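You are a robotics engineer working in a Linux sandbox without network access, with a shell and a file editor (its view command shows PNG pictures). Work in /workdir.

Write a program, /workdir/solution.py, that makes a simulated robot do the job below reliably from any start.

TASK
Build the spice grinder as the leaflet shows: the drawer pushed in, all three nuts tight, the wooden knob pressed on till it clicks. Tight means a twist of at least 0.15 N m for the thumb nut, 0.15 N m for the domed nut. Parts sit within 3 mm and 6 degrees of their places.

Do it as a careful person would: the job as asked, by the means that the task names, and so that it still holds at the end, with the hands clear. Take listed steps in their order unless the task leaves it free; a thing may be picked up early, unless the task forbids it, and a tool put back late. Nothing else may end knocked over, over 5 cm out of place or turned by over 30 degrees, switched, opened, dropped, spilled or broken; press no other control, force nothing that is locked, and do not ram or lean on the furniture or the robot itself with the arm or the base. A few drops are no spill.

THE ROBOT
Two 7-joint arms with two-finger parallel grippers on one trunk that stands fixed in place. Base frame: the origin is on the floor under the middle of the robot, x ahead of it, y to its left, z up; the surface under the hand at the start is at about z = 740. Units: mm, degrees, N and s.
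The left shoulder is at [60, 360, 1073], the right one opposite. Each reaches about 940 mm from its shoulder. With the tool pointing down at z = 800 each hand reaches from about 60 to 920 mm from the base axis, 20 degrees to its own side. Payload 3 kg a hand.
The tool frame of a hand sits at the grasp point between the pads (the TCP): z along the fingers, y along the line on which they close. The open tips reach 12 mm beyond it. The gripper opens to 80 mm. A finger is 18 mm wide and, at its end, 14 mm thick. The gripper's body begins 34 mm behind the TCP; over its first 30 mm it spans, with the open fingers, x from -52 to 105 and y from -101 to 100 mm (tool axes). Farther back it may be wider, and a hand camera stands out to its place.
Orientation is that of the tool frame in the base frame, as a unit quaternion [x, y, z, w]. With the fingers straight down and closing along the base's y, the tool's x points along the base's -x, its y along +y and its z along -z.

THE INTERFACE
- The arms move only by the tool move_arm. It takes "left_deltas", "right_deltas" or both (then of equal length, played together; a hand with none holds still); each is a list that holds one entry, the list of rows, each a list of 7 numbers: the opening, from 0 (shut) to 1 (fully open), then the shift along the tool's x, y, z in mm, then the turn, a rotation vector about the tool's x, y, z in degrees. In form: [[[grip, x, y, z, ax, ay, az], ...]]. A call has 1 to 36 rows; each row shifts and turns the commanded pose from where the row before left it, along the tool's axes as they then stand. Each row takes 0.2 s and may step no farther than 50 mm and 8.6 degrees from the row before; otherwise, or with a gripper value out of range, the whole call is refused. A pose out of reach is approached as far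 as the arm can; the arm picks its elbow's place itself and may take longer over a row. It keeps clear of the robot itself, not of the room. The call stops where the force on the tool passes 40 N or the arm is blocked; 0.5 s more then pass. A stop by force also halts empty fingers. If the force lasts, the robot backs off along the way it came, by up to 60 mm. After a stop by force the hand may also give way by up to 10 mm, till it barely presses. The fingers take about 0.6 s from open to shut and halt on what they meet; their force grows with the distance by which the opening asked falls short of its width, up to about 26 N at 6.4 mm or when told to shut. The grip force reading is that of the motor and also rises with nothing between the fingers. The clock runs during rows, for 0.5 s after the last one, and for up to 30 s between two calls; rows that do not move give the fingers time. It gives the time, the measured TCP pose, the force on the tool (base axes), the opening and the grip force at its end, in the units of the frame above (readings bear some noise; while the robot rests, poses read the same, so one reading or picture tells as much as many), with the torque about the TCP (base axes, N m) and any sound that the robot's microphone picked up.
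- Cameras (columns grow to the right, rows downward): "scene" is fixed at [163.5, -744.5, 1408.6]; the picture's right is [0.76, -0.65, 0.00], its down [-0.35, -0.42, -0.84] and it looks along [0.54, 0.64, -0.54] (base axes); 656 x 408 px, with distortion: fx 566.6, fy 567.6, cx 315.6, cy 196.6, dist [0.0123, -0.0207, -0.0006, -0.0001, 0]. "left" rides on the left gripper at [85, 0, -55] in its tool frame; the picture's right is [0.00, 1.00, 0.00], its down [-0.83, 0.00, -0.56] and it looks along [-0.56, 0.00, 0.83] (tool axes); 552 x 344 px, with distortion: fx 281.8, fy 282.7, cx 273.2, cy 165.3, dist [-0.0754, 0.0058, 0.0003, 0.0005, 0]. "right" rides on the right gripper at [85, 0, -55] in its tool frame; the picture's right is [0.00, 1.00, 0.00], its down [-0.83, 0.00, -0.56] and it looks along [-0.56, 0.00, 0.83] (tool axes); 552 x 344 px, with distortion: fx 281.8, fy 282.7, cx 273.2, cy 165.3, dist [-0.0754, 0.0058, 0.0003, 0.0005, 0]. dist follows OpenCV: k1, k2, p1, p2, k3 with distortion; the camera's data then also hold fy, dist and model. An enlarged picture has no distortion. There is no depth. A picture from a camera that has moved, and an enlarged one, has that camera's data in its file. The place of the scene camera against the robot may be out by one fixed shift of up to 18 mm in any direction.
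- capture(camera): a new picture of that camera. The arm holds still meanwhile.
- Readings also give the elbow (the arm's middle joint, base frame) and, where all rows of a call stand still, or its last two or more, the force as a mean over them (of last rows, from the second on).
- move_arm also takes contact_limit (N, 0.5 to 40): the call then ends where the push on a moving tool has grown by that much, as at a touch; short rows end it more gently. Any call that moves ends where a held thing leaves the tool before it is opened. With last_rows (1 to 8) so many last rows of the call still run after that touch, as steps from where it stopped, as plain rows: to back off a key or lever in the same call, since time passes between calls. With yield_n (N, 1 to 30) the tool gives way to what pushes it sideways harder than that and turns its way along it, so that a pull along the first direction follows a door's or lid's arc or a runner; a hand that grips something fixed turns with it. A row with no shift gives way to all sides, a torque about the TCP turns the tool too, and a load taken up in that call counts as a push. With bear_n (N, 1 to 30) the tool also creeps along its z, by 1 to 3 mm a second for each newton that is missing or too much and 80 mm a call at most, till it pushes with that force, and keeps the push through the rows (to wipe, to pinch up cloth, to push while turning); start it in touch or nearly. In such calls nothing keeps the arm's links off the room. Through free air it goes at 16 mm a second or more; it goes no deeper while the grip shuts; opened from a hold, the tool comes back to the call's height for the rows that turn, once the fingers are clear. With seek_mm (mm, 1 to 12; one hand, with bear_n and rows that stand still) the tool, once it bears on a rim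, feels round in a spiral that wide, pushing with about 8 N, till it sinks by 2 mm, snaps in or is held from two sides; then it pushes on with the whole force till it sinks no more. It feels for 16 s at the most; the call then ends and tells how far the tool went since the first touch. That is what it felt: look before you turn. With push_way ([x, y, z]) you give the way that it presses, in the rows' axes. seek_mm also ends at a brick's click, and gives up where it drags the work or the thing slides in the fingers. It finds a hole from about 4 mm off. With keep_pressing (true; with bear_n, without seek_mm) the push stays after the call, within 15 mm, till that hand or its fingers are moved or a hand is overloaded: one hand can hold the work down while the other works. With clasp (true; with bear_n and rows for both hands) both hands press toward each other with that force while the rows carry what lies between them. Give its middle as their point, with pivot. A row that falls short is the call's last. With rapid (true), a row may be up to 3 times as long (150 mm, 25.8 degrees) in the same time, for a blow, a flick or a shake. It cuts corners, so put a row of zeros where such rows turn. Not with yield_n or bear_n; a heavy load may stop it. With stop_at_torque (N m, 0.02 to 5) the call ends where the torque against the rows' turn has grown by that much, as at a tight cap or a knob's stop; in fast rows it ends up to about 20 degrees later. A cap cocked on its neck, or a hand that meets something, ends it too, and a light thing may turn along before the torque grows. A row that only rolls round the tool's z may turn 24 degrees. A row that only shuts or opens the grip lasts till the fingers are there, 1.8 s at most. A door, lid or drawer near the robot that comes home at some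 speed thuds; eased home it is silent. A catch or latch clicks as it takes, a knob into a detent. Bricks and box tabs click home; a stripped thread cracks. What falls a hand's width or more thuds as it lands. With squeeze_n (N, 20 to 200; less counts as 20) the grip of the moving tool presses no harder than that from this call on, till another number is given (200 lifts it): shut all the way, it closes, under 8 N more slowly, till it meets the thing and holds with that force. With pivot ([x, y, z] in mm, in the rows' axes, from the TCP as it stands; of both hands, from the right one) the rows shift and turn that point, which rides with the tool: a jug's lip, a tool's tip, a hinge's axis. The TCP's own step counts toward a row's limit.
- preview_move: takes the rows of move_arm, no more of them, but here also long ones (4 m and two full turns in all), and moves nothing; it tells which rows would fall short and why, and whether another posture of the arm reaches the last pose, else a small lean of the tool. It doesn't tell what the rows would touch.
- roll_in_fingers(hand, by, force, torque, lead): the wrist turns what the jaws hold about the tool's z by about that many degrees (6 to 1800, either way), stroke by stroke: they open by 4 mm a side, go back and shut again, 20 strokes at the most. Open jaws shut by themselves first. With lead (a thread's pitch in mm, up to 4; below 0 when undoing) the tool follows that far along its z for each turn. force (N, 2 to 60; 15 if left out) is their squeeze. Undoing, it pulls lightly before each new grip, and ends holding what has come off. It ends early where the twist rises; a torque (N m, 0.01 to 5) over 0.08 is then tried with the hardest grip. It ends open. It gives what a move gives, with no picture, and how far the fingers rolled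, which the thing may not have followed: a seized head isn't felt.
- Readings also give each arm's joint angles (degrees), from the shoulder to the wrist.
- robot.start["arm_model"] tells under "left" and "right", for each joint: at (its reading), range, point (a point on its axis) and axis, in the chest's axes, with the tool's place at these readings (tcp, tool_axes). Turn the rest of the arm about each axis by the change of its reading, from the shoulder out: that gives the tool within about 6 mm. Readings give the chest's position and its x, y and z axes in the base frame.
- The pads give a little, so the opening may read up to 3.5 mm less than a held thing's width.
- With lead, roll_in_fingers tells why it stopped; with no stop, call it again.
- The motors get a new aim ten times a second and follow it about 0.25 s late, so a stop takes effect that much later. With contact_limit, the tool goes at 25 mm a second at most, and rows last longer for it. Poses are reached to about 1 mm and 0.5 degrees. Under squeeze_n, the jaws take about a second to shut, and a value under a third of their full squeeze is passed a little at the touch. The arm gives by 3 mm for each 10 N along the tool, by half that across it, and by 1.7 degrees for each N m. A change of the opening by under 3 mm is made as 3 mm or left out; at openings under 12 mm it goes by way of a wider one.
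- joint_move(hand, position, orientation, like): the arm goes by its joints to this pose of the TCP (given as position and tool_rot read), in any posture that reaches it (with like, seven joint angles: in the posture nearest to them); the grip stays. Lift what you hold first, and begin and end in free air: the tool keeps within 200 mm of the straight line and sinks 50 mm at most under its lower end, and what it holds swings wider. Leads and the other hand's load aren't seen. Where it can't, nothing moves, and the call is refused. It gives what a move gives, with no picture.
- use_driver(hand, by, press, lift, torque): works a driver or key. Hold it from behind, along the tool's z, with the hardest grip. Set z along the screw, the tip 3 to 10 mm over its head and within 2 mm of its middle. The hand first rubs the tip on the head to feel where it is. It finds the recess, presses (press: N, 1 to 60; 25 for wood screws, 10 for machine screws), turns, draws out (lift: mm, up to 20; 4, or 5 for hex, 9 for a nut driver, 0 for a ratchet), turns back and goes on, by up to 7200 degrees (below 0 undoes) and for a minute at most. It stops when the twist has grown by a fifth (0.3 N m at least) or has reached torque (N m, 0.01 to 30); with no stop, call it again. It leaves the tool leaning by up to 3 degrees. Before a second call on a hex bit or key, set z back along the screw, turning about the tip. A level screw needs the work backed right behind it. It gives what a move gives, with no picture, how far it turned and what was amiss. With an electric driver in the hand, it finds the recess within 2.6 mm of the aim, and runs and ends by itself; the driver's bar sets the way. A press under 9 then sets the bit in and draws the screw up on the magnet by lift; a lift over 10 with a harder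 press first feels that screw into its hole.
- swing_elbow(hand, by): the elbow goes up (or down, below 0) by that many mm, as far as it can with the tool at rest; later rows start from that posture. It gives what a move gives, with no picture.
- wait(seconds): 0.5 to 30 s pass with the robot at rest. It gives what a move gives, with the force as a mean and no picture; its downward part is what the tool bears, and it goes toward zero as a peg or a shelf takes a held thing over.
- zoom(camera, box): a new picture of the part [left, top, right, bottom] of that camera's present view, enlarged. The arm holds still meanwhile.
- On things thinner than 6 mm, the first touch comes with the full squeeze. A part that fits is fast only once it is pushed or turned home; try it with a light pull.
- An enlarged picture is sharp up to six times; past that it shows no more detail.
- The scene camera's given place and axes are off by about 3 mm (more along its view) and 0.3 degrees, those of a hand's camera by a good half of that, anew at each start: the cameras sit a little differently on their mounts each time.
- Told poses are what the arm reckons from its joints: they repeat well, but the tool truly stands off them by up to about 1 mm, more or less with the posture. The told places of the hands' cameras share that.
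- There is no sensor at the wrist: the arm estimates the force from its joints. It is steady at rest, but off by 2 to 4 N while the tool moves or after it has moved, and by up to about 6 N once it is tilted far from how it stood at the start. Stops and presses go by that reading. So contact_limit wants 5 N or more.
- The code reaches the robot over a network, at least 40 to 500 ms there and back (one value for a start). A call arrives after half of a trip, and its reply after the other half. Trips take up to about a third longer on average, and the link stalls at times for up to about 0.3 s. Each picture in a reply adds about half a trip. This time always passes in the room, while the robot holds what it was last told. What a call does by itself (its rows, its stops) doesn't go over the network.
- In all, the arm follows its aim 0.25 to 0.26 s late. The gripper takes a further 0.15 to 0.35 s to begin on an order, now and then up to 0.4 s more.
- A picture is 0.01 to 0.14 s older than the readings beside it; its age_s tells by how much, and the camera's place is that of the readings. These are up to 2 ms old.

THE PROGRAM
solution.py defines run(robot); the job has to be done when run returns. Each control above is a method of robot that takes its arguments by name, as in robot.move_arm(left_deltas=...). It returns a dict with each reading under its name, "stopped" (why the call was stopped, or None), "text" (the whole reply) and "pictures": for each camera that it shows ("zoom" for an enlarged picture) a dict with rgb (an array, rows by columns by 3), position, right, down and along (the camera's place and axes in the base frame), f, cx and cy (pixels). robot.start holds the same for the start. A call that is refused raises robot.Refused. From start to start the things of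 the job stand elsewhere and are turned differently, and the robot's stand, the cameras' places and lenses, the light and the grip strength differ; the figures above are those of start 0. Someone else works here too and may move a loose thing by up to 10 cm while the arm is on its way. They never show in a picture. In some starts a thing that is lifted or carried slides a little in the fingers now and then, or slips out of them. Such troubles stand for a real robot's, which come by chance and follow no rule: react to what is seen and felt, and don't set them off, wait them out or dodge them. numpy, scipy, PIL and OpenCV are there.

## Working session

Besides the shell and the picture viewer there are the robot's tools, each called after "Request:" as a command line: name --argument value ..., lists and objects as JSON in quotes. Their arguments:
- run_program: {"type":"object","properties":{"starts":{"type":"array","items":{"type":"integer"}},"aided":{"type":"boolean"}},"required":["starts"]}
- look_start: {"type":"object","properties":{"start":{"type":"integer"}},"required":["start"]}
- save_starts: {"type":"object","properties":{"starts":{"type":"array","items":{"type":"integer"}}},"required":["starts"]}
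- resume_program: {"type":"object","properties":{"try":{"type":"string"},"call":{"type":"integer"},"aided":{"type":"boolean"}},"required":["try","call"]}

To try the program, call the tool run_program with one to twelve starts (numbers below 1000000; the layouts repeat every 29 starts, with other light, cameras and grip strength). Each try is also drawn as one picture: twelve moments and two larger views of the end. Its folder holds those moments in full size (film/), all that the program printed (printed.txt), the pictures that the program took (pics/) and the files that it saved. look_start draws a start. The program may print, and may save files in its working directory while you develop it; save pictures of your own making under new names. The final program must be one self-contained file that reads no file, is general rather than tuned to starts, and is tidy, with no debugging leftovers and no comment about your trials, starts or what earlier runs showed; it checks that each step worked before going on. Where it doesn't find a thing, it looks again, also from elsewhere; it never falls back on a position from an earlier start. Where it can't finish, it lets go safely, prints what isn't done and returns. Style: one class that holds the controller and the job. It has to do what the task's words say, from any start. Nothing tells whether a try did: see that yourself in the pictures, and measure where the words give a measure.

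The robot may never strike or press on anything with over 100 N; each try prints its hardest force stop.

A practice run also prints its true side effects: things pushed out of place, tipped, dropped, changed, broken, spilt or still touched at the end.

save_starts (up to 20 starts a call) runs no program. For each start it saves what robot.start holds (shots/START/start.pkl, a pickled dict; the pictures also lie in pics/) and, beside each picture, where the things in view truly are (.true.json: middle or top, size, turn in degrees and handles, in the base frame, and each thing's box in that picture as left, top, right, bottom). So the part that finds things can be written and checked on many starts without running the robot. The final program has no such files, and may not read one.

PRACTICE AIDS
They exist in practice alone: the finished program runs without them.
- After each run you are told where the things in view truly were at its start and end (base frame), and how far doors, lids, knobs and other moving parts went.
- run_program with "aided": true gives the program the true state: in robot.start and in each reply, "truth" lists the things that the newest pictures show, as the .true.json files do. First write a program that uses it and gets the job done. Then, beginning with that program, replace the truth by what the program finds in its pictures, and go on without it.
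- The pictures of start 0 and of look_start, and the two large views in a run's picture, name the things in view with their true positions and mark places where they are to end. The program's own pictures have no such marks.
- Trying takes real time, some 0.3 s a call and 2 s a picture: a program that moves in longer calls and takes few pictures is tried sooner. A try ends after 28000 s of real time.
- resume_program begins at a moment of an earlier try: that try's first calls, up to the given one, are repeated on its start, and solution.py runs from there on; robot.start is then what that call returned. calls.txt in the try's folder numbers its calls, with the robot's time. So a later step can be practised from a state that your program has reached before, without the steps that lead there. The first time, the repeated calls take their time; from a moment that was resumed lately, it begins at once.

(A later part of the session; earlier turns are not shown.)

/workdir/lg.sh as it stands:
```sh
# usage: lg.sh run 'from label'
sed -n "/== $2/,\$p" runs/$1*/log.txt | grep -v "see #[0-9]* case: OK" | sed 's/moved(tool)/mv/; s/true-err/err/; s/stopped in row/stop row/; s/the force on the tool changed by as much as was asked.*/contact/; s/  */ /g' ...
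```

```bash
cd /workdir; grep -h AUDIT runs/039_start{4,5,13,14,15}/log.txt | sed 's/.*bridg/bridg/' | cut -c1-330; sh lg.sh 039_start18 "domed nut" 230 | head -40
```

```text
bridg [-0.0, 0.0, 0.0] t0; colla [1.1, 0.9, 0.5] t0; crank [0.9, -2.4, -0.5] t2 y-4; thumb [0.1, -0.1, 0.0] t0; thumb [-0.1, 0.1, 0.0] t0; domed [3.0, -0.2, -0.5] t2; knob [1.9, -4.8, -1.5] t2
bridg [-0.7, -0.7, 0.0] t0; colla [0.7, -0.7, 0.5] t0; crank [-0.2, -1.4, -0.5] t2 y-1; thumb [-0.1, -0.7, 0.0] t0; thumb [0.1, -0.7, 0.0] t0; domed [2.1, -0.7, -0.5] t2; knob [0.8, -2.1, -0.5] t2
bridg [0.0, 0.0, -0.0] t0; bushi [1.0, -0.2, -0.5] t0; colla [1.0, -0.2, -0.5] t0; crank [0.9, -0.3, -0.5] t2 y0; thumb [-0.2, 0.5, -0.0] t0; thumb [0.2, -0.5, -0.0] t0; domed [2.0, -0.4, -0.5] t2; knob [1.8, -0.9, -1.5] t2
bridg [-0.7, -0.7, 0.0] t0; colla [-0.0, 0.0, 0.5] t0; crank [-0.1, -0.1, -0.5] t2 y0; thumb [-0.5, 0.8, 0.0] t0; thumb [-0.1, -0.0, 0.0] t0; domed [1.4, -0.0, -0.5] t2; knob [0.1, -0.3, -0.5] t2
bridg [0.5, 0.8, 0.0] t0; colla [1.4, 0.3, -0.5] t0; crank [0.9, -0.6, -0.5] t2 y-1; thumb [0.6, 0.4, 0.0] t0; thumb [-0.1, 0.4, 0.0] t0; domed [2.2, -0.3, -0.5] t2; knob [1.4, -0.3, -0.5] t2
== domed nut (call 404, 962 s, real 685)
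 pick domed nut right at [ 580. -293. 755.] heading 0 lean [ 0. -0. -0.]
 see #408 domed nut: OK q0.79 c0.56 [ 580.66 -291.2 740.79] y0.00 t0.06 mv [-1. 1.4 -0.79] [-0.01 -0.06 -0. ] err [0.65 0.8 1.19] yaw 73.0 tilt 0
 #410 974s r {'contact_limit': 10} p[580.4, -291.1, 754.6] F[-0.3, 0.8, -0.4] gap 41.6 
 gap 24.2
 see #416 domed nut: OK q0.85 c0.76 [575.29 59.58 922.74] y102.34 t1.73 mv [ 1.92 0.1 -1.33] [-0.12 1.64 0. ] err [ 0.27 -1.13 1.13] yaw 176.0 tilt 1
 see #417 shaft: OK q0.53 c0.46 [575.6 61.83 809.96] y-2.48 t0.45 mv [-0.22 -0.32 -0. ] [-0. -0.24 -0. ] err [ 0.55 -1.56 -0.54] yaw -161.0 tilt 1
 #419 989s r {'contact_limit': 6} p[575.2, 62.2, 920.5] F[0.8, 0.4, -1.0] gap 24.1 stop row 6 (right hand): contact
 see #423 domed nut: OK q0.81 c0.65 [574.88 62.91 906.62] y102.53 t0.12 mv [-1.52 -0.14 -0.64] [-0.19 0.09 0. ] err [-0.1 -0.09 1.02] yaw 176.0 tilt 0
 sighted domed nut True [ -1.37 -0.63 166.69] y-150.00 t0.21
== tighten domed (call 423, 993 s, real 702)
 see #427 crank: OK q0.56 c0.17 [574.44 63.91 886.76] y-74.54 t0.27 mv [ 7.01 -1.53 3.21] [-163.57 -0.4 -65.47] err [ 25.23 -83.47 2.28] yaw 108.0 tilt 12
 sighted crank True [ 0.55 -0.1 147.77] y32.64 t0.37
 #428 1021s l {} p[547.5, 136.8, 896.7] F[-1.7, 0.2, -1.3] gap 40.0 left hand out of reach, approached as far as the arm can: row 6 (row 6: joint 5 at its end (1 is at the shoulder); short by 11.0 mm and 8.0 degrees)
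 #429 1022s l {} p[547.5, 136.9, 896.7] F[-1.6, -0.1, -1.3] gap 40.0 left hand out of reach, approached as far as the arm can: row 1 (row 1: joint 5 at its end (1 is at the shoulder); short by 11.0 mm and 8.0 degrees)
 #430 1023s l {} p[547.5, 136.9, 896.7] F[-1.6, 0.0, -1.4] gap 40.0 left hand out of reach, approached as far as the arm can: row 1 (row 1: joint 5 at its end (1 is at the shoulder); short by 11.0 mm and 8.0 degrees)
 #431 1024s l {} p[547.5, 136.9, 896.7] F[-1.6, 0.0, -1.4] gap 40.0 left hand out of reach, approached as far as the arm can: row 1 (row 1: joint 5 at its end (1 is at the shoulder); short by 11.0 mm and 8.0 degrees)
 #432 1025s l {'contact_limit': 10} p[547.3, 137.2, 896.7] F[-1.4, -0.2, -1.6] gap 40.0 left hand out of reach, approached as far as the arm can: row 1 (row 1: joint 5 at its end (1 is at the shoulder); short by 5.0 mm and 4.0 deg
 #433 1026s l {} p[547.2, 136.7, 896.8] F[-2.0, -0.2, -1.4] gap 40.0 left hand out of reach, approached as far as the arm can: row 1 (row 1: joint 5 at its end (1 is at the shoulder); short by 9.0 mm and 8.0 degrees)
 #434 1027s l {} p[547.2, 136.7, 896.8] F[-2.0, -0.2, -1.4] gap 40.0 left hand out of reach, approached as far as the arm can: row 1 (row 1: joint 5 at its end (1 is at the shoulder); short by 9.0 mm and 8.0 degrees)
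 #435 1028s l {} p[547.2, 136.7, 896.8] F[-2.0, -0.3, -1.4] gap 40.0 left hand out of reach, approached as far as the arm can: row 1 (row 1: joint 5 at its end (1 is at the shoulder); short by 9.0 mm and 8.0 degrees)
 #436 1029s l {} p[547.2, 136.7, 896.8] F[-2.0, -0.2, -1.5] gap 40.0 left hand out of reach, approached as far as the arm can: row 1 (row 1: joint 5 at its end (1 is at the shoulder); short by 9.0 mm and 8.0 degrees)
 #438 1031s r {} p[448.2, -517.8, 1150.2] F[1.3, -0.4, 0.7] gap 36.1 stop row 1 (left hand): the held thing left the tool; the commanded pose is now the 
!! tighten domed: the right hand was stopped on its way
== RECOVER (call 438, 1031 s, real 737)
!! tighten domed: there is no free path for the left hand
== RECOVER (call 440, 1034 s, real 742)
!! tighten domed: there is no free path for the left hand
== RECOVER (call 442, 1038 s, real 744)
!! tighten domed: there is no free path for the left hand
== RECOVER (call 444, 1041 s, real 746)
 #446 1044s l {} p[427.5, 218.2, 935.5] F[-0.3, -1.2, -0.9] gap 80.0 left hand out of reach, approached as far as the arm can: row 2 (row 2: joint 4 at its end (1 is at the shoulder); short by 9.0 mm and 0.0 degrees)
!! tighten domed: there is no free path for the left hand
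== RECOVER (call 446, 1044 s, real 747)
 #448 1046s l {} p[426.2, 219.5, 936.1] F[-1.3, -0.6, -1.8] gap 80.0 left hand out of reach, approached as far as the arm can: row 1 (row 1: joint 4 at its end (1 is at the shoulder); short by 9.0 mm and 0.0 degrees)
!! tighten domed: there is no free path for the left hand
== RECOVER (call 448, 1046 s, real 749)
 #450 1049s l {} p[425.0, 220.2, 936.5] F[-0.6, 0.0, -1.2] gap 80.0 left hand out of reach, approached as far as the arm can: row 1 (row 1: joint 4 at its end (1 is at the shoulder); short by 10.0 mm and 0.0 degrees)
!! tighten domed: there is no free path for the left hand
== RECOVER (call 450, 1049 s, real 750)
```

```bash
cd /workdir; sh lg.sh 039_start16 "tighten domed" 230 | head -60
```

```text
== tighten domed (call 614, 1410 s, real 971)
 see #618 crank: OK q0.58 c0.16 [638.33 75.88 896.18] y86.10 t8.35 mv [-1.19 0.43 -0.07] [-171.25 3.39 -52.35] err [ 5.22 89.13 5.22] yaw -92.0 tilt 12
 sighted crank True [ 0.53 -0.24 156.53] y-111.62 t8.37
 #619 1438s r {} p[641.6, 20.7, 899.1] F[2.7, -4.6, 4.4] gap 41.1 right hand out of reach, approached as far as the arm can: row 8 (row 8: the arm is stretched; short by 9.0 mm and 6.0 degrees)
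 #620 1439s r {} p[641.5, 20.6, 898.8] F[2.5, -4.8, 4.7] gap 41.1 right hand out of reach, approached as far as the arm can: row 1 (row 1: the arm is stretched; short by 11.0 mm and 8.0 degrees)
 #621 1440s r {} p[641.5, 20.6, 898.7] F[2.6, -4.8, 4.1] gap 41.1 right hand out of reach, approached as far as the arm can: row 1 (row 1: the arm is stretched; short by 11.0 mm and 8.0 degrees)
 #622 1441s r {} p[641.5, 20.6, 898.6] F[2.5, -5.2, 4.1] gap 41.1 right hand out of reach, approached as far as the arm can: row 1 (row 1: the arm is stretched; short by 11.0 mm and 8.0 degrees)
 #623 1442s r {'contact_limit': 10} p[641.5, 20.8, 898.2] F[3.0, -4.9, 4.1] gap 41.1 right hand out of reach, approached as far as the arm can: row 1 (row 1: the arm is stretched; short by 5.0 mm and 4.0 degrees)
 #624 1443s r {} p[641.5, 20.9, 898.3] F[3.0, -4.9, 4.0] gap 41.1 right hand out of reach, approached as far as the arm can: row 1 (row 1: the arm is stretched; short by 9.0 mm and 8.0 degrees)
 #625 1444s r {} p[641.5, 20.9, 898.3] F[3.0, -4.8, 3.9] gap 41.1 right hand out of reach, approached as far as the arm can: row 1 (row 1: the arm is stretched; short by 9.0 mm and 8.0 degrees)
 #626 1446s r {} p[641.5, 20.9, 898.2] F[3.0, -5.0, 4.3] gap 41.1 right hand out of reach, approached as far as the arm can: row 1 (row 1: the arm is stretched; short by 9.0 mm and 8.0 degrees)
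 #627 1447s r {} p[641.5, 20.9, 898.2] F[3.0, -4.8, 3.8] gap 41.1 right hand out of reach, approached as far as the arm can: row 1 (row 1: the arm is stretched; short by 9.0 mm and 8.0 degrees)
 see #631 domed nut: OK q0.43 c0.75 [636.33 76.75 901.9 ] y93.68 t1.15 mv [0.57 0.71 4.9 ] [-0.92 -0.06 -0.02] err [ 6.27 -0.42 -5.7 ] yaw -146.0 tilt 5
 sighted domed nut True [ 0.39 -0.83 161.1 ] y-104.98 t0.92
 #635 1462s l {'contact_limit': 10} p[636.2, 76.5, 923.1] F[0.8, 0.7, -2.2] gap 37.2 stop row 8 (left hand): contact
!! tighten domed: the left hand met something
== RECOVER (call 636, 1463 s, real 1030)
 #638 1466s r {} p[653.6, 18.4, 899.7] F[-1.6, 0.2, 0.0] gap 33.3 right hand out of reach, approached as far as the arm can: row 1 (row 1: the arm is stretched; short by 6.0 mm and 2.0 degrees)
 survey {'leafle': (1028.0, -299.0, -95), 'case': (639.0, 78.0, -161), 'rest': (782.0, -182.0, 90), 'knob': (611.0, -107.0, 42)}
== RECOVERED (call 651, 1488 s, real 1049)
 see #656 crank: OK q0.55 c0.21 [642.35 77.25 887.55] y-79.85 t0.56 mv [7.7 4.14 3.58] [158.44 3.8 54.19] err [ 2.1 -0.18 2.63] yaw -79.0 tilt 12
 sighted crank True [ -2.73 2.64 148.15] y80.94 t0.61
 #657 1512s l {} p[649.7, 124.9, 894.8] F[-4.3, 3.5, -1.8] gap 39.9 left hand out of reach, approached as far as the arm can: row 8 (row 8: the arm is stretched; short by 13.0 mm and 8.0 degrees)
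 #658 1513s l {} p[649.7, 125.0, 894.7] F[-4.3, 3.6, -1.5] gap 39.9 left hand out of reach, approached as far as the arm can: row 1 (row 1: the arm is stretched; short by 12.0 mm and 8.0 degrees)
 #659 1514s l {} p[649.7, 125.0, 894.8] F[-4.3, 3.6, -1.7] gap 39.9 left hand out of reach, approached as far as the arm can: row 1 (row 1: the arm is stretched; short by 12.0 mm and 8.0 degrees)
 #660 1515s l {} p[649.7, 125.0, 894.7] F[-4.3, 3.6, -1.6] gap 39.9 left hand out of reach, approached as far as the arm can: row 1 (row 1: the arm is stretched; short by 12.0 mm and 8.0 degrees)
 #661 1516s l {'contact_limit': 10} p[649.7, 125.0, 894.7] F[-4.3, 3.6, -1.6] gap 39.9 left hand out of reach, approached as far as the arm can: row 1 (row 1: the arm is stretched; short by 5.0 mm and 4.0 degrees)
 #662 1517s l {} p[649.7, 125.0, 894.7] F[-4.2, 3.6, -1.6] gap 39.9 left hand out of reach, approached as far as the arm can: row 1 (row 1: the arm is stretched; short by 10.0 mm and 8.0 degrees)
 #663 1518s l {} p[649.7, 125.0, 894.8] F[-4.3, 3.6, -1.6] gap 39.9 left hand out of reach, approached as far as the arm can: row 1 (row 1: the arm is stretched; short by 10.0 mm and 8.0 degrees)
 #664 1519s l {} p[649.7, 125.0, 894.8] F[-4.2, 3.6, -1.6] gap 39.9 left hand out of reach, approached as far as the arm can: row 1 (row 1: the arm is stretched; short by 10.0 mm and 8.0 degrees)
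 #665 1520s l {} p[649.7, 125.0, 894.7] F[-4.3, 3.6, -1.7] gap 39.9 left hand out of reach, approached as far as the arm can: row 1 (row 1: the arm is stretched; short by 10.0 mm and 8.0 degrees)
 see #669 domed nut: OK q0.68 c0.64 [639.15 77.74 907.23] y94.35 t1.07 mv [-2.07 -0.29 -6.4 ] [-0.11 0.39 -0.03] err [-0.81 -0.43 1.63] yaw -142.0 tilt 1
 sighted domed nut True [ -1.62 0. 167.48] y-104.96 t1.08
 #672 1534s r {'contact_limit': 10} p[639.1, 77.5, 923.7] F[-0.4, -0.2, 1.3] gap 36.6 
 #673 1606s r {'by': 1800, 'force': 15, 'torque': 0.2, 'lead': 1.0} p[638.3, 78.5, 928.1] F[-0.5, 0.3, -0.8] gap 58.8 fingers rolled: 435.0 | strokes: 7
 #674 1672s r {'by': 1800, 'force': 15, 'torque': 0.2, 'lead': 1.0} p[636.7, 77.8, 926.7] F[0.4, 0.6, 1.6] gap 39.0 fingers rolled: 1060.0 | strokes: 7
 #675 1734s r {'by': 1745.0, 'force': 15, 'torque': 0.2, 'lead': 1.0} p[637.3, 78.3, 931.8] F[0.4, -0.2, 0.4] gap 0.0 the grip shut on nothing fingers rolled: 540.0 | strokes: 4
 wring False 0.0/0.08 0.0/0.08 0.0/0.17 0.0/0.15 0.0/0.09 0.0/0.18 0.0/0.23 0.0/0.08 0.0/0.21 0.0/0.15 0.0/0.15 0.0/0.16 0.0/0.16 0.0/0.17 0.0/0.15 0.0/0.08 0.0/0.15 0.0/0.24 0.0/0.16 0.0/0.14 0.0/0.17 0.0/0.28 0.0/0.12 0.0/0.08 0
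 #729 1810s r {'by': 1800, 'force': 15, 'torque': 0.2, 'lead': 1.0} p[637.6, 78.4, 931.8] F[-1.5, 0.2, 1.0] gap 0.0 the jaws are shut, and hold nothing fingers rolled: 0.0 | strokes: 0
 wring False 0.0/0.16 0.0/0.14 0.0/0.09 0.0/0.26 0.0/0.35 0.0/0.16 0.0/0.23 0.0/0.21 0.0/0.17 0.0/0.25 0.0/0.06 0.0/0.06 0.0/0.07 0.0/0.31 0.0/0.29 0.0/0.23 0.0/0.16 0.0/0.2 0.0/0.21 0.0/0.13 0.0/0.13 0.0/0.13 0.0/0.15 0.0/0.23 0.
 #783 1888s r {'by': 1800, 'force': 15, 'torque': 0.2, 'lead': 1.0} p[637.7, 78.7, 931.6] F[-0.7, -0.9, -0.1] gap 0.0 the jaws are shut, and hold nothing fingers rolled: 0.0 | strokes: 0
 wring False 0.0/0.09 0.0/0.11 0.0/0.08 0.0/0.26 0.0/0.05 0.0/0.18 0.0/0.05 0.0/0.26 0.0/0.2 0.0/0.12 0.0/0.31 0.0/0.16 0.0/0.17 0.0/0.1 0.0/0.07 0.0/0.26 0.0/0.16 0.0/0.11 0.0/0.16 0.0/0.15 0.0/0.14 0.0/0.08 0.0/0.1 0.0/0.2 0.0/0
 #837 1965s r {'by': 1800, 'force': 15, 'torque': 0.2, 'lead': 1.0} p[637.7, 78.9, 932.9] F[-0.5, 0.4, 1.1] gap 0.0 the jaws are shut, and hold nothing fingers rolled: 0.0 | strokes: 0
 wring False 0.0/0.26 0.0/0.24 0.0/0.05 0.0/0.32 0.0/0.24 0.0/0.13 0.0/0.05 0.0/0.04 0.0/0.04 0.0/0.09 0.0/0.08 0.0/0.1 0.0/0.08 0.0/0.22 0.0/0.24 0.0/0.16 0.0/0.26 0.0/0.07 0.0/0.14 0.0/0.19 0.0/-0.02 0.0/0.26 0.0/0.15 0.0/0.06 0
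 see #893 domed nut: OK q0.79 c0.61 [639.65 78.46 900.91] y94.38 t1.37 mv [-0.79 0.34 -1.39] [ 0.23 -0.15 0.03] err [-0.31 -0.76 0.31] yaw -26.0 tilt 0
 sighted domed nut True [ -1.3 -0.84 161.36] y-104.97 t1.23
!! tighten domed: the domed nut is not tight
== RECOVER (call 893, 2041 s, real 1501)
 #895 2044s l {} p[649.9, 126.3, 895.6] F[-4.7, 3.5, -1.9] gap 28.8 left hand out of reach, approached as far as the arm can: row 1 (row 1: the arm is stretched; short by 10.0 mm and 0.0 degrees)
 #896 2046s l {} p[650.3, 127.2, 980.4] F[-5.1, 3.0, -1.8] gap 80.1 stop row 4 (right hand): the force on the tool passed its limit at 40 N (the reading 
!! tighten domed: the left hand was stopped on its way
== RECOVER (call 896, 2046 s, real 1503)
 #897 2048s l {} p[640.4, 136.5, 1009.0] F[-6.0, 4.5, -2.1] gap 80.1 stop row 4 (right hand): the force on the tool passed its limit at 40 N (the reading 
!! tighten domed: the left hand was stopped on its way
== RECOVER (call 897, 2048 s, real 1504)
 survey {'leafle': (1027.0, -299.0, -95), 'case': (639.0, 78.0, -161), 'rest': (781.0, -181.0, 90), 'knob': (611.0, -107.0, 43)}
== RECOVERED (call 910, 2070 s, real 1515)
 see #915 crank: OK q0.66 c0.27 [639.23 78.25 891.51] y110.48 t2.84 mv [-4.21 2.11 0.53] [164.57 -0.12 40.52] err [-0.37 1. 1.82] yaw 111.0 tilt 4
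 sighted crank True [ -0.88 0.74 152.08] y-88.55 t2.79
 #916 2094s r {} p[642.9, 30.0, 899.2] F[-0.7, 0.8, -0.2] gap 39.9 right hand out of reach, approached as far as the arm can: row 8 (row 8: joint 5 at its end (1 is at the shoulder); short by 7.0 mm and 5.0 degrees)
```

```bash
cd /workdir; sh lg.sh 039_start17 "swing" 260 | head -30; grep -n "force on the tool passed" runs/039_start{5,11,16}/log.txt | cut -c1-170
```

```text
== swing (call 522, 1309 s, real 1051)
 see #525 domed nut: OK q0.76 c0.66 [706. 19.51 900.04] y-5.92 t0.58 mv [-0.08 0.37 0.3 ] [-0.2 -0.46 0. ] err [-0.09 -0.52 0.44] yaw 40.0 tilt 1
 sighted domed nut True [ -0.2 1.93 160.09] y134.99 t0.65
 #528 1319s l {'contact_limit': 10} p[704.6, 19.7, 917.6] F[-0.7, -1.1, 1.9] gap 36.0 
 see #533 crank: OK q0.59 c0.76 [704.44 20.43 890.54] y-140.17 t1.45 mv [ 0.11 -0.32 -1. ] [-1.4 0.02 -0.7 ] err [-1.61 -3.9 -1.06] yaw -142.0 tilt 0
 sighted crank True [ 0.31 -0.12 151. ] y0.69 t1.40
 see #537 crank: OK q0.62 c0.77 [705.24 20.75 890.23] y-140.75 t1.77 mv [-0.31 0.88 0.18] [-0.37 0.05 0.43] err [-1.14 -2.29 -1.63] yaw -142.0 tilt 0
 sighted crank True [ -0.55 0.22 150.81] y0.26 t1.77
== knob (call 537, 1326 s, real 1064)
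 pick knob right at [511. -62. 759.] heading -174 lean [ -0. -20. -0.]
 #541 1342s r {} p[527.0, -59.9, 881.9] F[-0.3, -0.5, 0.8] gap 46.2 stop row 5 (right hand): the force on the tool passed its limit at 40 N (the reading 
!! knob: the hand met something over the knob
== RECOVER (call 541, 1342 s, real 1071)
 survey {'leafle': (995.0, -308.0, -93), 'case': (705.0, 21.0, -141), 'rest': (758.0, -146.0, 74), 'knob': (484.0, -64.0, 5)}
== RECOVERED (call 556, 1362 s, real 1084)
 pick knob right at [511. -62. 759.] heading -175 lean [ -0. -20. 0.]
 #560 1379s r {} p[528.6, -59.4, 879.4] F[-2.1, -1.1, 6.8] gap 45.9 stop row 5 (right hand): the force on the tool passed its limit at 40 N (the reading 
!! knob: the hand met something over the knob
== RECOVER (call 560, 1379 s, real 1091)
 survey {'leafle': (995.0, -309.0, -93), 'case': (705.0, 21.0, -141), 'rest': (757.0, -147.0, 74), 'knob': (484.0, -65.0, 7)}
== RECOVERED (call 575, 1399 s, real 1105)
 pick knob right at [511. -62. 759.] heading -173 lean [ -0. -20. -0.]
 #579 1416s r {} p[527.5, -61.3, 892.3] F[0.1, -1.8, 1.5] gap 45.9 stop row 4 (right hand): the force on the tool passed its limit at 60 N (the reading 
!! knob: the hand met something over the knob
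== RECOVER (call 579, 1416 s, real 1111)
 survey {'leafle': (995.0, -310.0, -93), 'case': (705.0, 22.0, -141), 'rest': (758.0, -146.0, 74), 'knob': (484.0, -64.0, 7)}
== RECOVERED (call 594, 1435 s, real 1121)
 pick knob right at [511. -61. 759.] heading -173 lean [ -0. -20. -0.]
 #598 1452s r {} p[526.4, -59.0, 897.4] F[-2.0, -2.2, 4.2] gap 45.9 stop row 4 (right hand): the force on the tool passed its limit at 40 N (the reading 
!! knob: the hand met something over the knob
runs/039_start5/log.txt:257:   #510 1118s r {'by': 1800, 'force': 15, 'torque': 0.2, 'lead': 1.0} p[548.4, 125.1, 924.2] F[-0.7, -1.0, 1.2] gap 38.5 the force on the tool
runs/039_start11/log.txt:54:   #121 233s l {} p[704.0, 63.4, 834.9] F[-0.6, -1.0, 0.3] gap 55.5 stopped in row 1 (left hand): the force on the tool passed its limit at 40
runs/039_start16/log.txt:330:   #896 2046s l {} p[650.3, 127.2, 980.4] F[-5.1, 3.0, -1.8] gap 80.1 stopped in row 4 (right hand): the force on the tool passed its limit a
runs/039_start16/log.txt:333:   #897 2048s l {} p[640.4, 136.5, 1009.0] F[-6.0, 4.5, -2.1] gap 80.1 stopped in row 4 (right hand): the force on the tool passed its limit 
runs/039_start16/log.txt:355:   #949 2156s l {} p[644.1, 81.5, 920.9] F[-0.2, -1.6, -3.0] gap 24.6 stopped in row 2 (right hand): the force on the tool passed its limit a
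```

```bash
cd /workdir; sh lg.sh 039_start11 "tighten domed" 200 | grep -v "arm is stretched\|at its end" | head -90
```

```text
== tighten domed (call 444, 1039 s, real 770)
 see #448 crank: OK q0.53 c0.20 [702.42 63.28 894.74] y-74.89 t12.99 mv [-0.63 -0.43 1.29] [-170. 0.36 -47.42] err [ 25.38 -84.81 0.04] yaw 109.0 tilt 12
 sighted crank True [ 0.61 0.27 155.15] y72.35 t13.24
 see #461 domed nut: OK q0.52 c0.57 [703.33 63.9 910.17] y107.50 t0.27 mv [-0.64 1.1 -3.32] [0.19 0.17 0. ] err [-4.63 0.92 3.57] yaw 154.0 tilt 3
 sighted domed nut True [ -1.12 -0.61 169.32] y-105.00 t0.26
 #465 1088s r {'contact_limit': 10} p[703.2, 63.8, 926.9] F[0.3, 2.1, 3.0] gap 37.5 
 #466 1152s r {'by': 1800, 'force': 15, 'torque': 0.2, 'lead': 1.0} p[706.7, 63.2, 926.2] F[0.9, 1.4, 2.0] gap 39.0 fingers rolled: 970.0 | strokes: 6
 #467 1214s r {'by': 1800, 'force': 15, 'torque': 0.2, 'lead': 1.0} p[709.0, 64.3, 923.9] F[0.3, 1.4, 3.3] gap 38.7 the twist at the wrist rose to the torque asked for fingers rolled: 446.0 | strokes:
 wring False 38.7/0.01 24.0/0.04 24.3/0.15 24.3/0.04 24.3/0.09 24.3/0.06 24.3/0.01 24.3/0.05 24.3/0.1 24.3/0.17 24.3/0.19 24.3/0.09 38.4/-0.02 38.1/-0.01 24.6/0.02 24.6/-0.09 24.6/0.03 24.9/0.06 24.9/
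 #521 1347s r {'by': 1800, 'force': 15, 'torque': 0.2, 'lead': 1.0} p[710.2, 60.7, 923.7] F[-0.9, 0.7, 0.9] gap 39.9 fingers rolled: 850.0 | strokes: 7
 #522 1422s r {'by': 1800, 'force': 15, 'torque': 0.2, 'lead': 1.0} p[708.9, 61.0, 924.1] F[0.4, 1.0, 0.6] gap 38.7 the twist at the wrist rose to the torque asked for fingers rolled: 584.0 | strokes:
 wring True 38.7/0.07 24.3/0.04 24.6/0.16 24.6/0.07 24.6/0.1 24.6/0.07 24.6/0.08 24.6/0.23 24.9/0.12 24.6/0.16 24.3/0.21 24.3/0.2 38.4/0.1 38.4/-0.04 24.3/0.04 24.6/0.1 24.6/0.06 24.6/0.16 24.6/0.04 2
 see #565 domed nut: OK q0.74 c0.54 [708.36 61.44 901.49] y107.99 t0.34 mv [-1.69 -0.4 -1.8 ] [ 0.2 0.12 -0. ] err [-0.64 0.5 1.89] yaw 161.0 tilt 2
 sighted domed nut True [ -2.86 -0.55 161.8 ] y-105.00 t0.45
!! tighten domed: there is no free path for the left hand
== RECOVER (call 568, 1489 s, real 1438)
 #572 1499s l {'position': [450.0, 520.0, 1160.0], 'orientation': [0.0, 1.0, 0.0, 6.123233995736766e-17], 'like': [-25.11550585677839, -24.946640485226812, 2.40772763585367, 131.0516849632693, 1.06689
 survey {'leafle': (1011.0, -259.0, -83), 'case': (706.0, 58.0, -147), 'rest': (818.0, -198.0, 91), 'knob': (397.0, -209.0, 65)}
== RECOVERED (call 585, 1516 s, real 1450)
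 see #590 crank: OK q0.64 c0.39 [707.22 59.91 891.3 ] y102.24 t2.62 mv [-1.5 -0.13 -0.53] [-171.58 0.73 -42.48] err [4.84 1.43 0.79] yaw 109.0 tilt 3
 sighted crank True [ -0.1 0.16 151.59] y-110.90 t2.53
!! tighten domed: row 1 steps farther than a row can; nothing moved
== RECOVER (call 595, 1542 s, real 1461)
 survey {'leafle': (1009.0, -260.0, -83), 'case': (707.0, 58.0, -147), 'rest': (818.0, -198.0, 92), 'knob': (397.0, -209.0, 66)}
== RECOVERED (call 610, 1562 s, real 1470)
 see #615 crank: OK q0.53 c0.24 [706.24 59.74 891.66] y108.13 t2.65 mv [-0.43 -0.15 0.56] [-6.42 0.24 -1.06] err [-0.68 0.03 1.13] yaw 109.0 tilt 3
 sighted crank True [ 0.17 0.34 151.68] y-104.55 t2.37
 #618 1586s l {'contact_limit': 10} p[677.8, 146.1, 887.6] F[-1.6, 2.2, -0.1] gap 39.9 
 see #623 domed nut: OK q0.62 c0.71 [707.86 62.16 899. ] y107.99 t0.23 mv [0.8 1.89 3.44] [-0.46 -0. -0. ] err [ 2.89 1.14 -0.6 ] yaw 164.0 tilt 3
 sighted domed nut True [ -2.58 -2.57 158.35] y-104.99 t0.25
 #626 1599s r {'contact_limit': 10} p[708.1, 61.9, 915.7] F[0.0, 1.1, 2.2] gap 36.9 
 #627 1615s r {'by': 1800, 'force': 15, 'torque': 0.2, 'lead': 1.0} p[707.8, 61.6, 915.7] F[0.7, 0.8, 2.2] gap 39.0 the twist at the wrist rose to the torque asked for fingers rolled: 49.0 | strokes: 
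 wring True 39.0/-0.02 24.9/0.01 25.2/0.19 25.2/0.27 24.9/-0.05 24.3/0.16 24.6/0.32 25.2/0.38 25.2/0.13 24.9/-0.01 24.3/0.2 24.6/0.42 38.7/-0.01 38.7/0.01
 see #644 domed nut: OK q0.72 c0.59 [706.1 61.62 899.52] y107.95 t0.27 mv [ 1.02 -1.74 0.8 ] [ 0.26 -0.48 0. ] err [ 0.08 -0.34 -0.08] yaw 125.0 tilt 2
 sighted domed nut True [ -0.8 -1.6 159.21] y-104.99 t0.34
== swing (call 648, 1652 s, real 1529)
 see #651 domed nut: OK q0.77 c0.56 [706.47 62.23 900.79] y107.87 t0.89 mv [-0.4 -0.73 -1.61] [-0.04 -0.47 0. ] err [0.39 0.35 1.19] yaw 126.0 tilt 2
 sighted domed nut True [ -0.08 -1.2 160.82] y-105.00 t0.81
 #656 1664s l {'contact_limit': 10} p[705.7, 61.6, 917.4] F[0.3, 0.6, 0.2] gap 36.9 
 see #664 crank: OK q0.52 c0.87 [707.55 60.8 891.66] y177.27 t1.99 mv [-1.22 1.78 -1.66] [ 0.71 -1.77 1.32] err [-1.81 -0.05 -0.37] yaw 178.0 tilt 1
 sighted crank True [ -1.78 -1.26 151.64] y-35.85 t1.92
 see #667 crank: OK q0.53 c0.87 [707.88 60.9 891.58] y176.64 t2.34 mv [-0.28 -0.05 -0.04] [-0. -0.4 0.54] err [-1.52 0.52 -0.73] yaw 177.0 tilt 1
 sighted crank True [ -2.03 -1.11 151.67] y-36.39 t2.29
 see #670 crank: OK q0.51 c0.88 [708.61 61.24 891.66] y176.67 t2.36 mv [-0.48 0.05 -0.02] [ 0.02 -0.01 0.04] err [-1.79 0.84 -1.66] yaw 177.0 tilt 1
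 sighted crank True [ -2.49 -0.99 151.68] y-36.42 t2.30
 see #674 crank: OK q0.55 c0.88 [707.03 60.54 890.88] y176.69 t2.20 mv [ 1.48 -0.24 0.96] [-0.26 0.07 -0.09] err [-1.34 1.07 -1.32] yaw 177.0 tilt 0
 sighted crank True [ -1.02 -1.28 150.73] y-36.34 t2.16
 see #677 domed nut: OK q0.84 c0.56 [706.7 60.57 900.55] y107.89 t0.91 mv [-0.65 0.24 0.63] [-0.14 -0.2 -0.01] err [ 0.57 -0.35 0.95] yaw -163.0 tilt 0
 sighted domed nut True [ -0.76 -1.08 160.19] y-104.98 t0.85
 #682 1702s l {'contact_limit': 10} p[706.4, 61.3, 917.6] F[-0.4, -0.2, 0.8] gap 36.3 
 see #687 crank: OK q0.58 c0.83 [708.01 60.26 891.17] y-146.59 t2.45 mv [-1.69 -1.07 -0.38] [-0.04 -0.16 -0.81] err [-1.12 -0.25 -1.23] yaw -146.0 tilt 0
 sighted crank True [ -1.86 -0.77 151.11] y0.81 t2.32
 see #691 crank: OK q0.53 c0.70 [707.68 59.54 890.62] y-146.17 t2.15 mv [ 1.12 -0.5 0.19] [ 0.06 0.25 -0.19] err [-1.23 -1.21 -1.54] yaw -146.0 tilt 0
 sighted crank True [ -0.81 -0.15 150.92] y1.00 t2.07
== knob (call 691, 1710 s, real 1584)
 pick knob right at [ 409. -183. 758.] heading 66 lean [ 0. 50. 0.]
 see #696 knob: OK q0.71 c0.74 [ 397.36 -207.92 750.59] y64.26 t80.08 mv [-1.07 0.35 -0.81] [-0.98 0.02 0.82] err [ 0.28 0.5 -0.22] yaw -116.0 tilt 80
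 #698 1730s r {'contact_limit': 10} p[409.5, -181.8, 758.3] F[1.5, 0.6, 3.1] gap 45.6 
 gap 28.8
 put down [ 440. -180.05 740. ] y90.00 t0.00
 #702 1736s r {} p[489.3, -181.2, 789.2] F[-0.6, -0.5, 1.7] gap 0.0 stop row 6 (right hand): the held thing left the tool; the commanded pose is now the 
!! knob: the knob slipped out of the fingers
== RECOVER (call 702, 1736 s, real 1592)
 see #722 knob: OK q0.49 c0.73 [ 447.97 -308.74 750.87] y-47.24 t80.07 mv [-0.02 1.42 0.01] [-0.02 0.05 -0.61] err [ 0.34 -0.12 0.06] yaw 48.0 tilt 80
 see #722 knob: OK q0.49 c0.73 [ 447.97 -308.74 750.88] y-47.29 t80.10 mv [-0. -0. 0.01] [ 0.02 0.03 -0.01] err [ 0.34 -0.13 0.06] yaw 48.0 tilt 80
 survey {'leafle': (1012.0, -263.0, -84), 'case': (707.0, 58.0, -147), 'rest': (817.0, -198.0, 91), 'knob': (448.0, -309.0, -47)}
== RECOVERED (call 722, 1772 s, real 1609)
 pick knob right at [ 467. -329. 759.] heading 133 lean [ -0. -20. -0.]
 see #726 knob: OK q0.77 c0.71 [ 447.83 -308.73 750.98] y-47.26 t79.96 mv [-0.12 0.09 -0.03] [-0.01 0.14 -0.02] err [ 0.2 -0.1 0.2] yaw 48.0 tilt 80
 #728 1784s r {'contact_limit': 10} p[467.3, -329.1, 758.7] F[0.8, 1.0, 0.0] gap 45.9 
 gap 28.8
 put down [ 440.05 -300. 740. ] y180.00 t0.00
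 see #736 knob: OK q0.79 c0.75 [ 441.14 -300.48 757.98] y-180.00 t0.31 mv [-0.52 0.02 -0.45] [0.1 0.15 0.17] err [0.22 0.58 0.48] yaw -65.0 tilt 0
 #738 1800s r {'contact_limit': 6} p[442.9, -300.4, 780.3] F[2.2, 2.6, -0.2] gap 0.0 stop row 1 (right hand): the held thing left the tool; the commanded pose is now the 
!! knob: the knob slipped out of the fingers
== RECOVER (call 738, 1800 s, real 1619)
 #742 1808s r {'position': [450.0, -520.0, 1160.0], 'orientation': [0.0, 1.0, 0.0, 6.123233995736766e-17], 'like': [-25.094849848680795, -24.975305775341017, 2.355577527380981, 131.07088047887797, 1.0
 see #760 knob: OK q0.42 c0.74 [ 463.34 -299.24 740.37] y0.01 t0.17 mv [ 0.75 1.08 -0.37] [-0.14 0.1 -0.01] err [-0.68 0.71 0.87] yaw -72.0 tilt 0
 see #760 knob: OK q0.41 c0.74 [ 463.32 -299.26 740.44] y0.01 t0.22 mv [-0.01 -0.03 -0.44] [-0.17 0.13 -0. ] err [-0.7 0.67 0.94] yaw -72.0 tilt 0
 survey {'leafle': (1011.0, -264.0, -84), 'case': (706.0, 58.0, -147), 'rest': (818.0, -199.0, 91), 'knob': (463.0, -299.0, 0)}
== RECOVERED (call 760, 1842 s, real 1638)
 pick knob right at [ 463. -299. 769.] heading 0 lean [0. 0. 0.]
 see #764 knob: OK q0.60 c0.76 [ 464.21 -300.31 740.13] y0.01 t0.03 mv [-0.89 -1.05 -0.13] [ 0.03 -0. -0. ] err [ 0.21 -0.3 0.63] yaw -72.0 tilt 0
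 #768 1855s r {'contact_limit': 10} p[464.2, -299.9, 768.5] F[0.7, -0.6, 2.4] gap 45.9 
 gap 28.8
 see #774 knob: OK q0.81 c0.69 [632.76 8.88 922.36] y4.35 t0.48 mv [-0.12 0.15 -0.26] [-0.1 0.29 0. ] err [-0.11 -0.03 0.86] yaw -74.0 tilt 0
 see #775 crank: FAIL q0.57 c0.00 [706.62 58.81 889.96] y-93.81 t1.81 mv [ 1.17 -1.13 0.23] [ 0.66 -0.27 -51.99] err [ 31.62 -21.45 -1.92] yaw -146.0 tilt 0
!! knob: the crank is not seen
== RECOVER (call 775, 1866 s, real 1648)
 put down [519.95 0. 740. ] y0.00 t0.00
```

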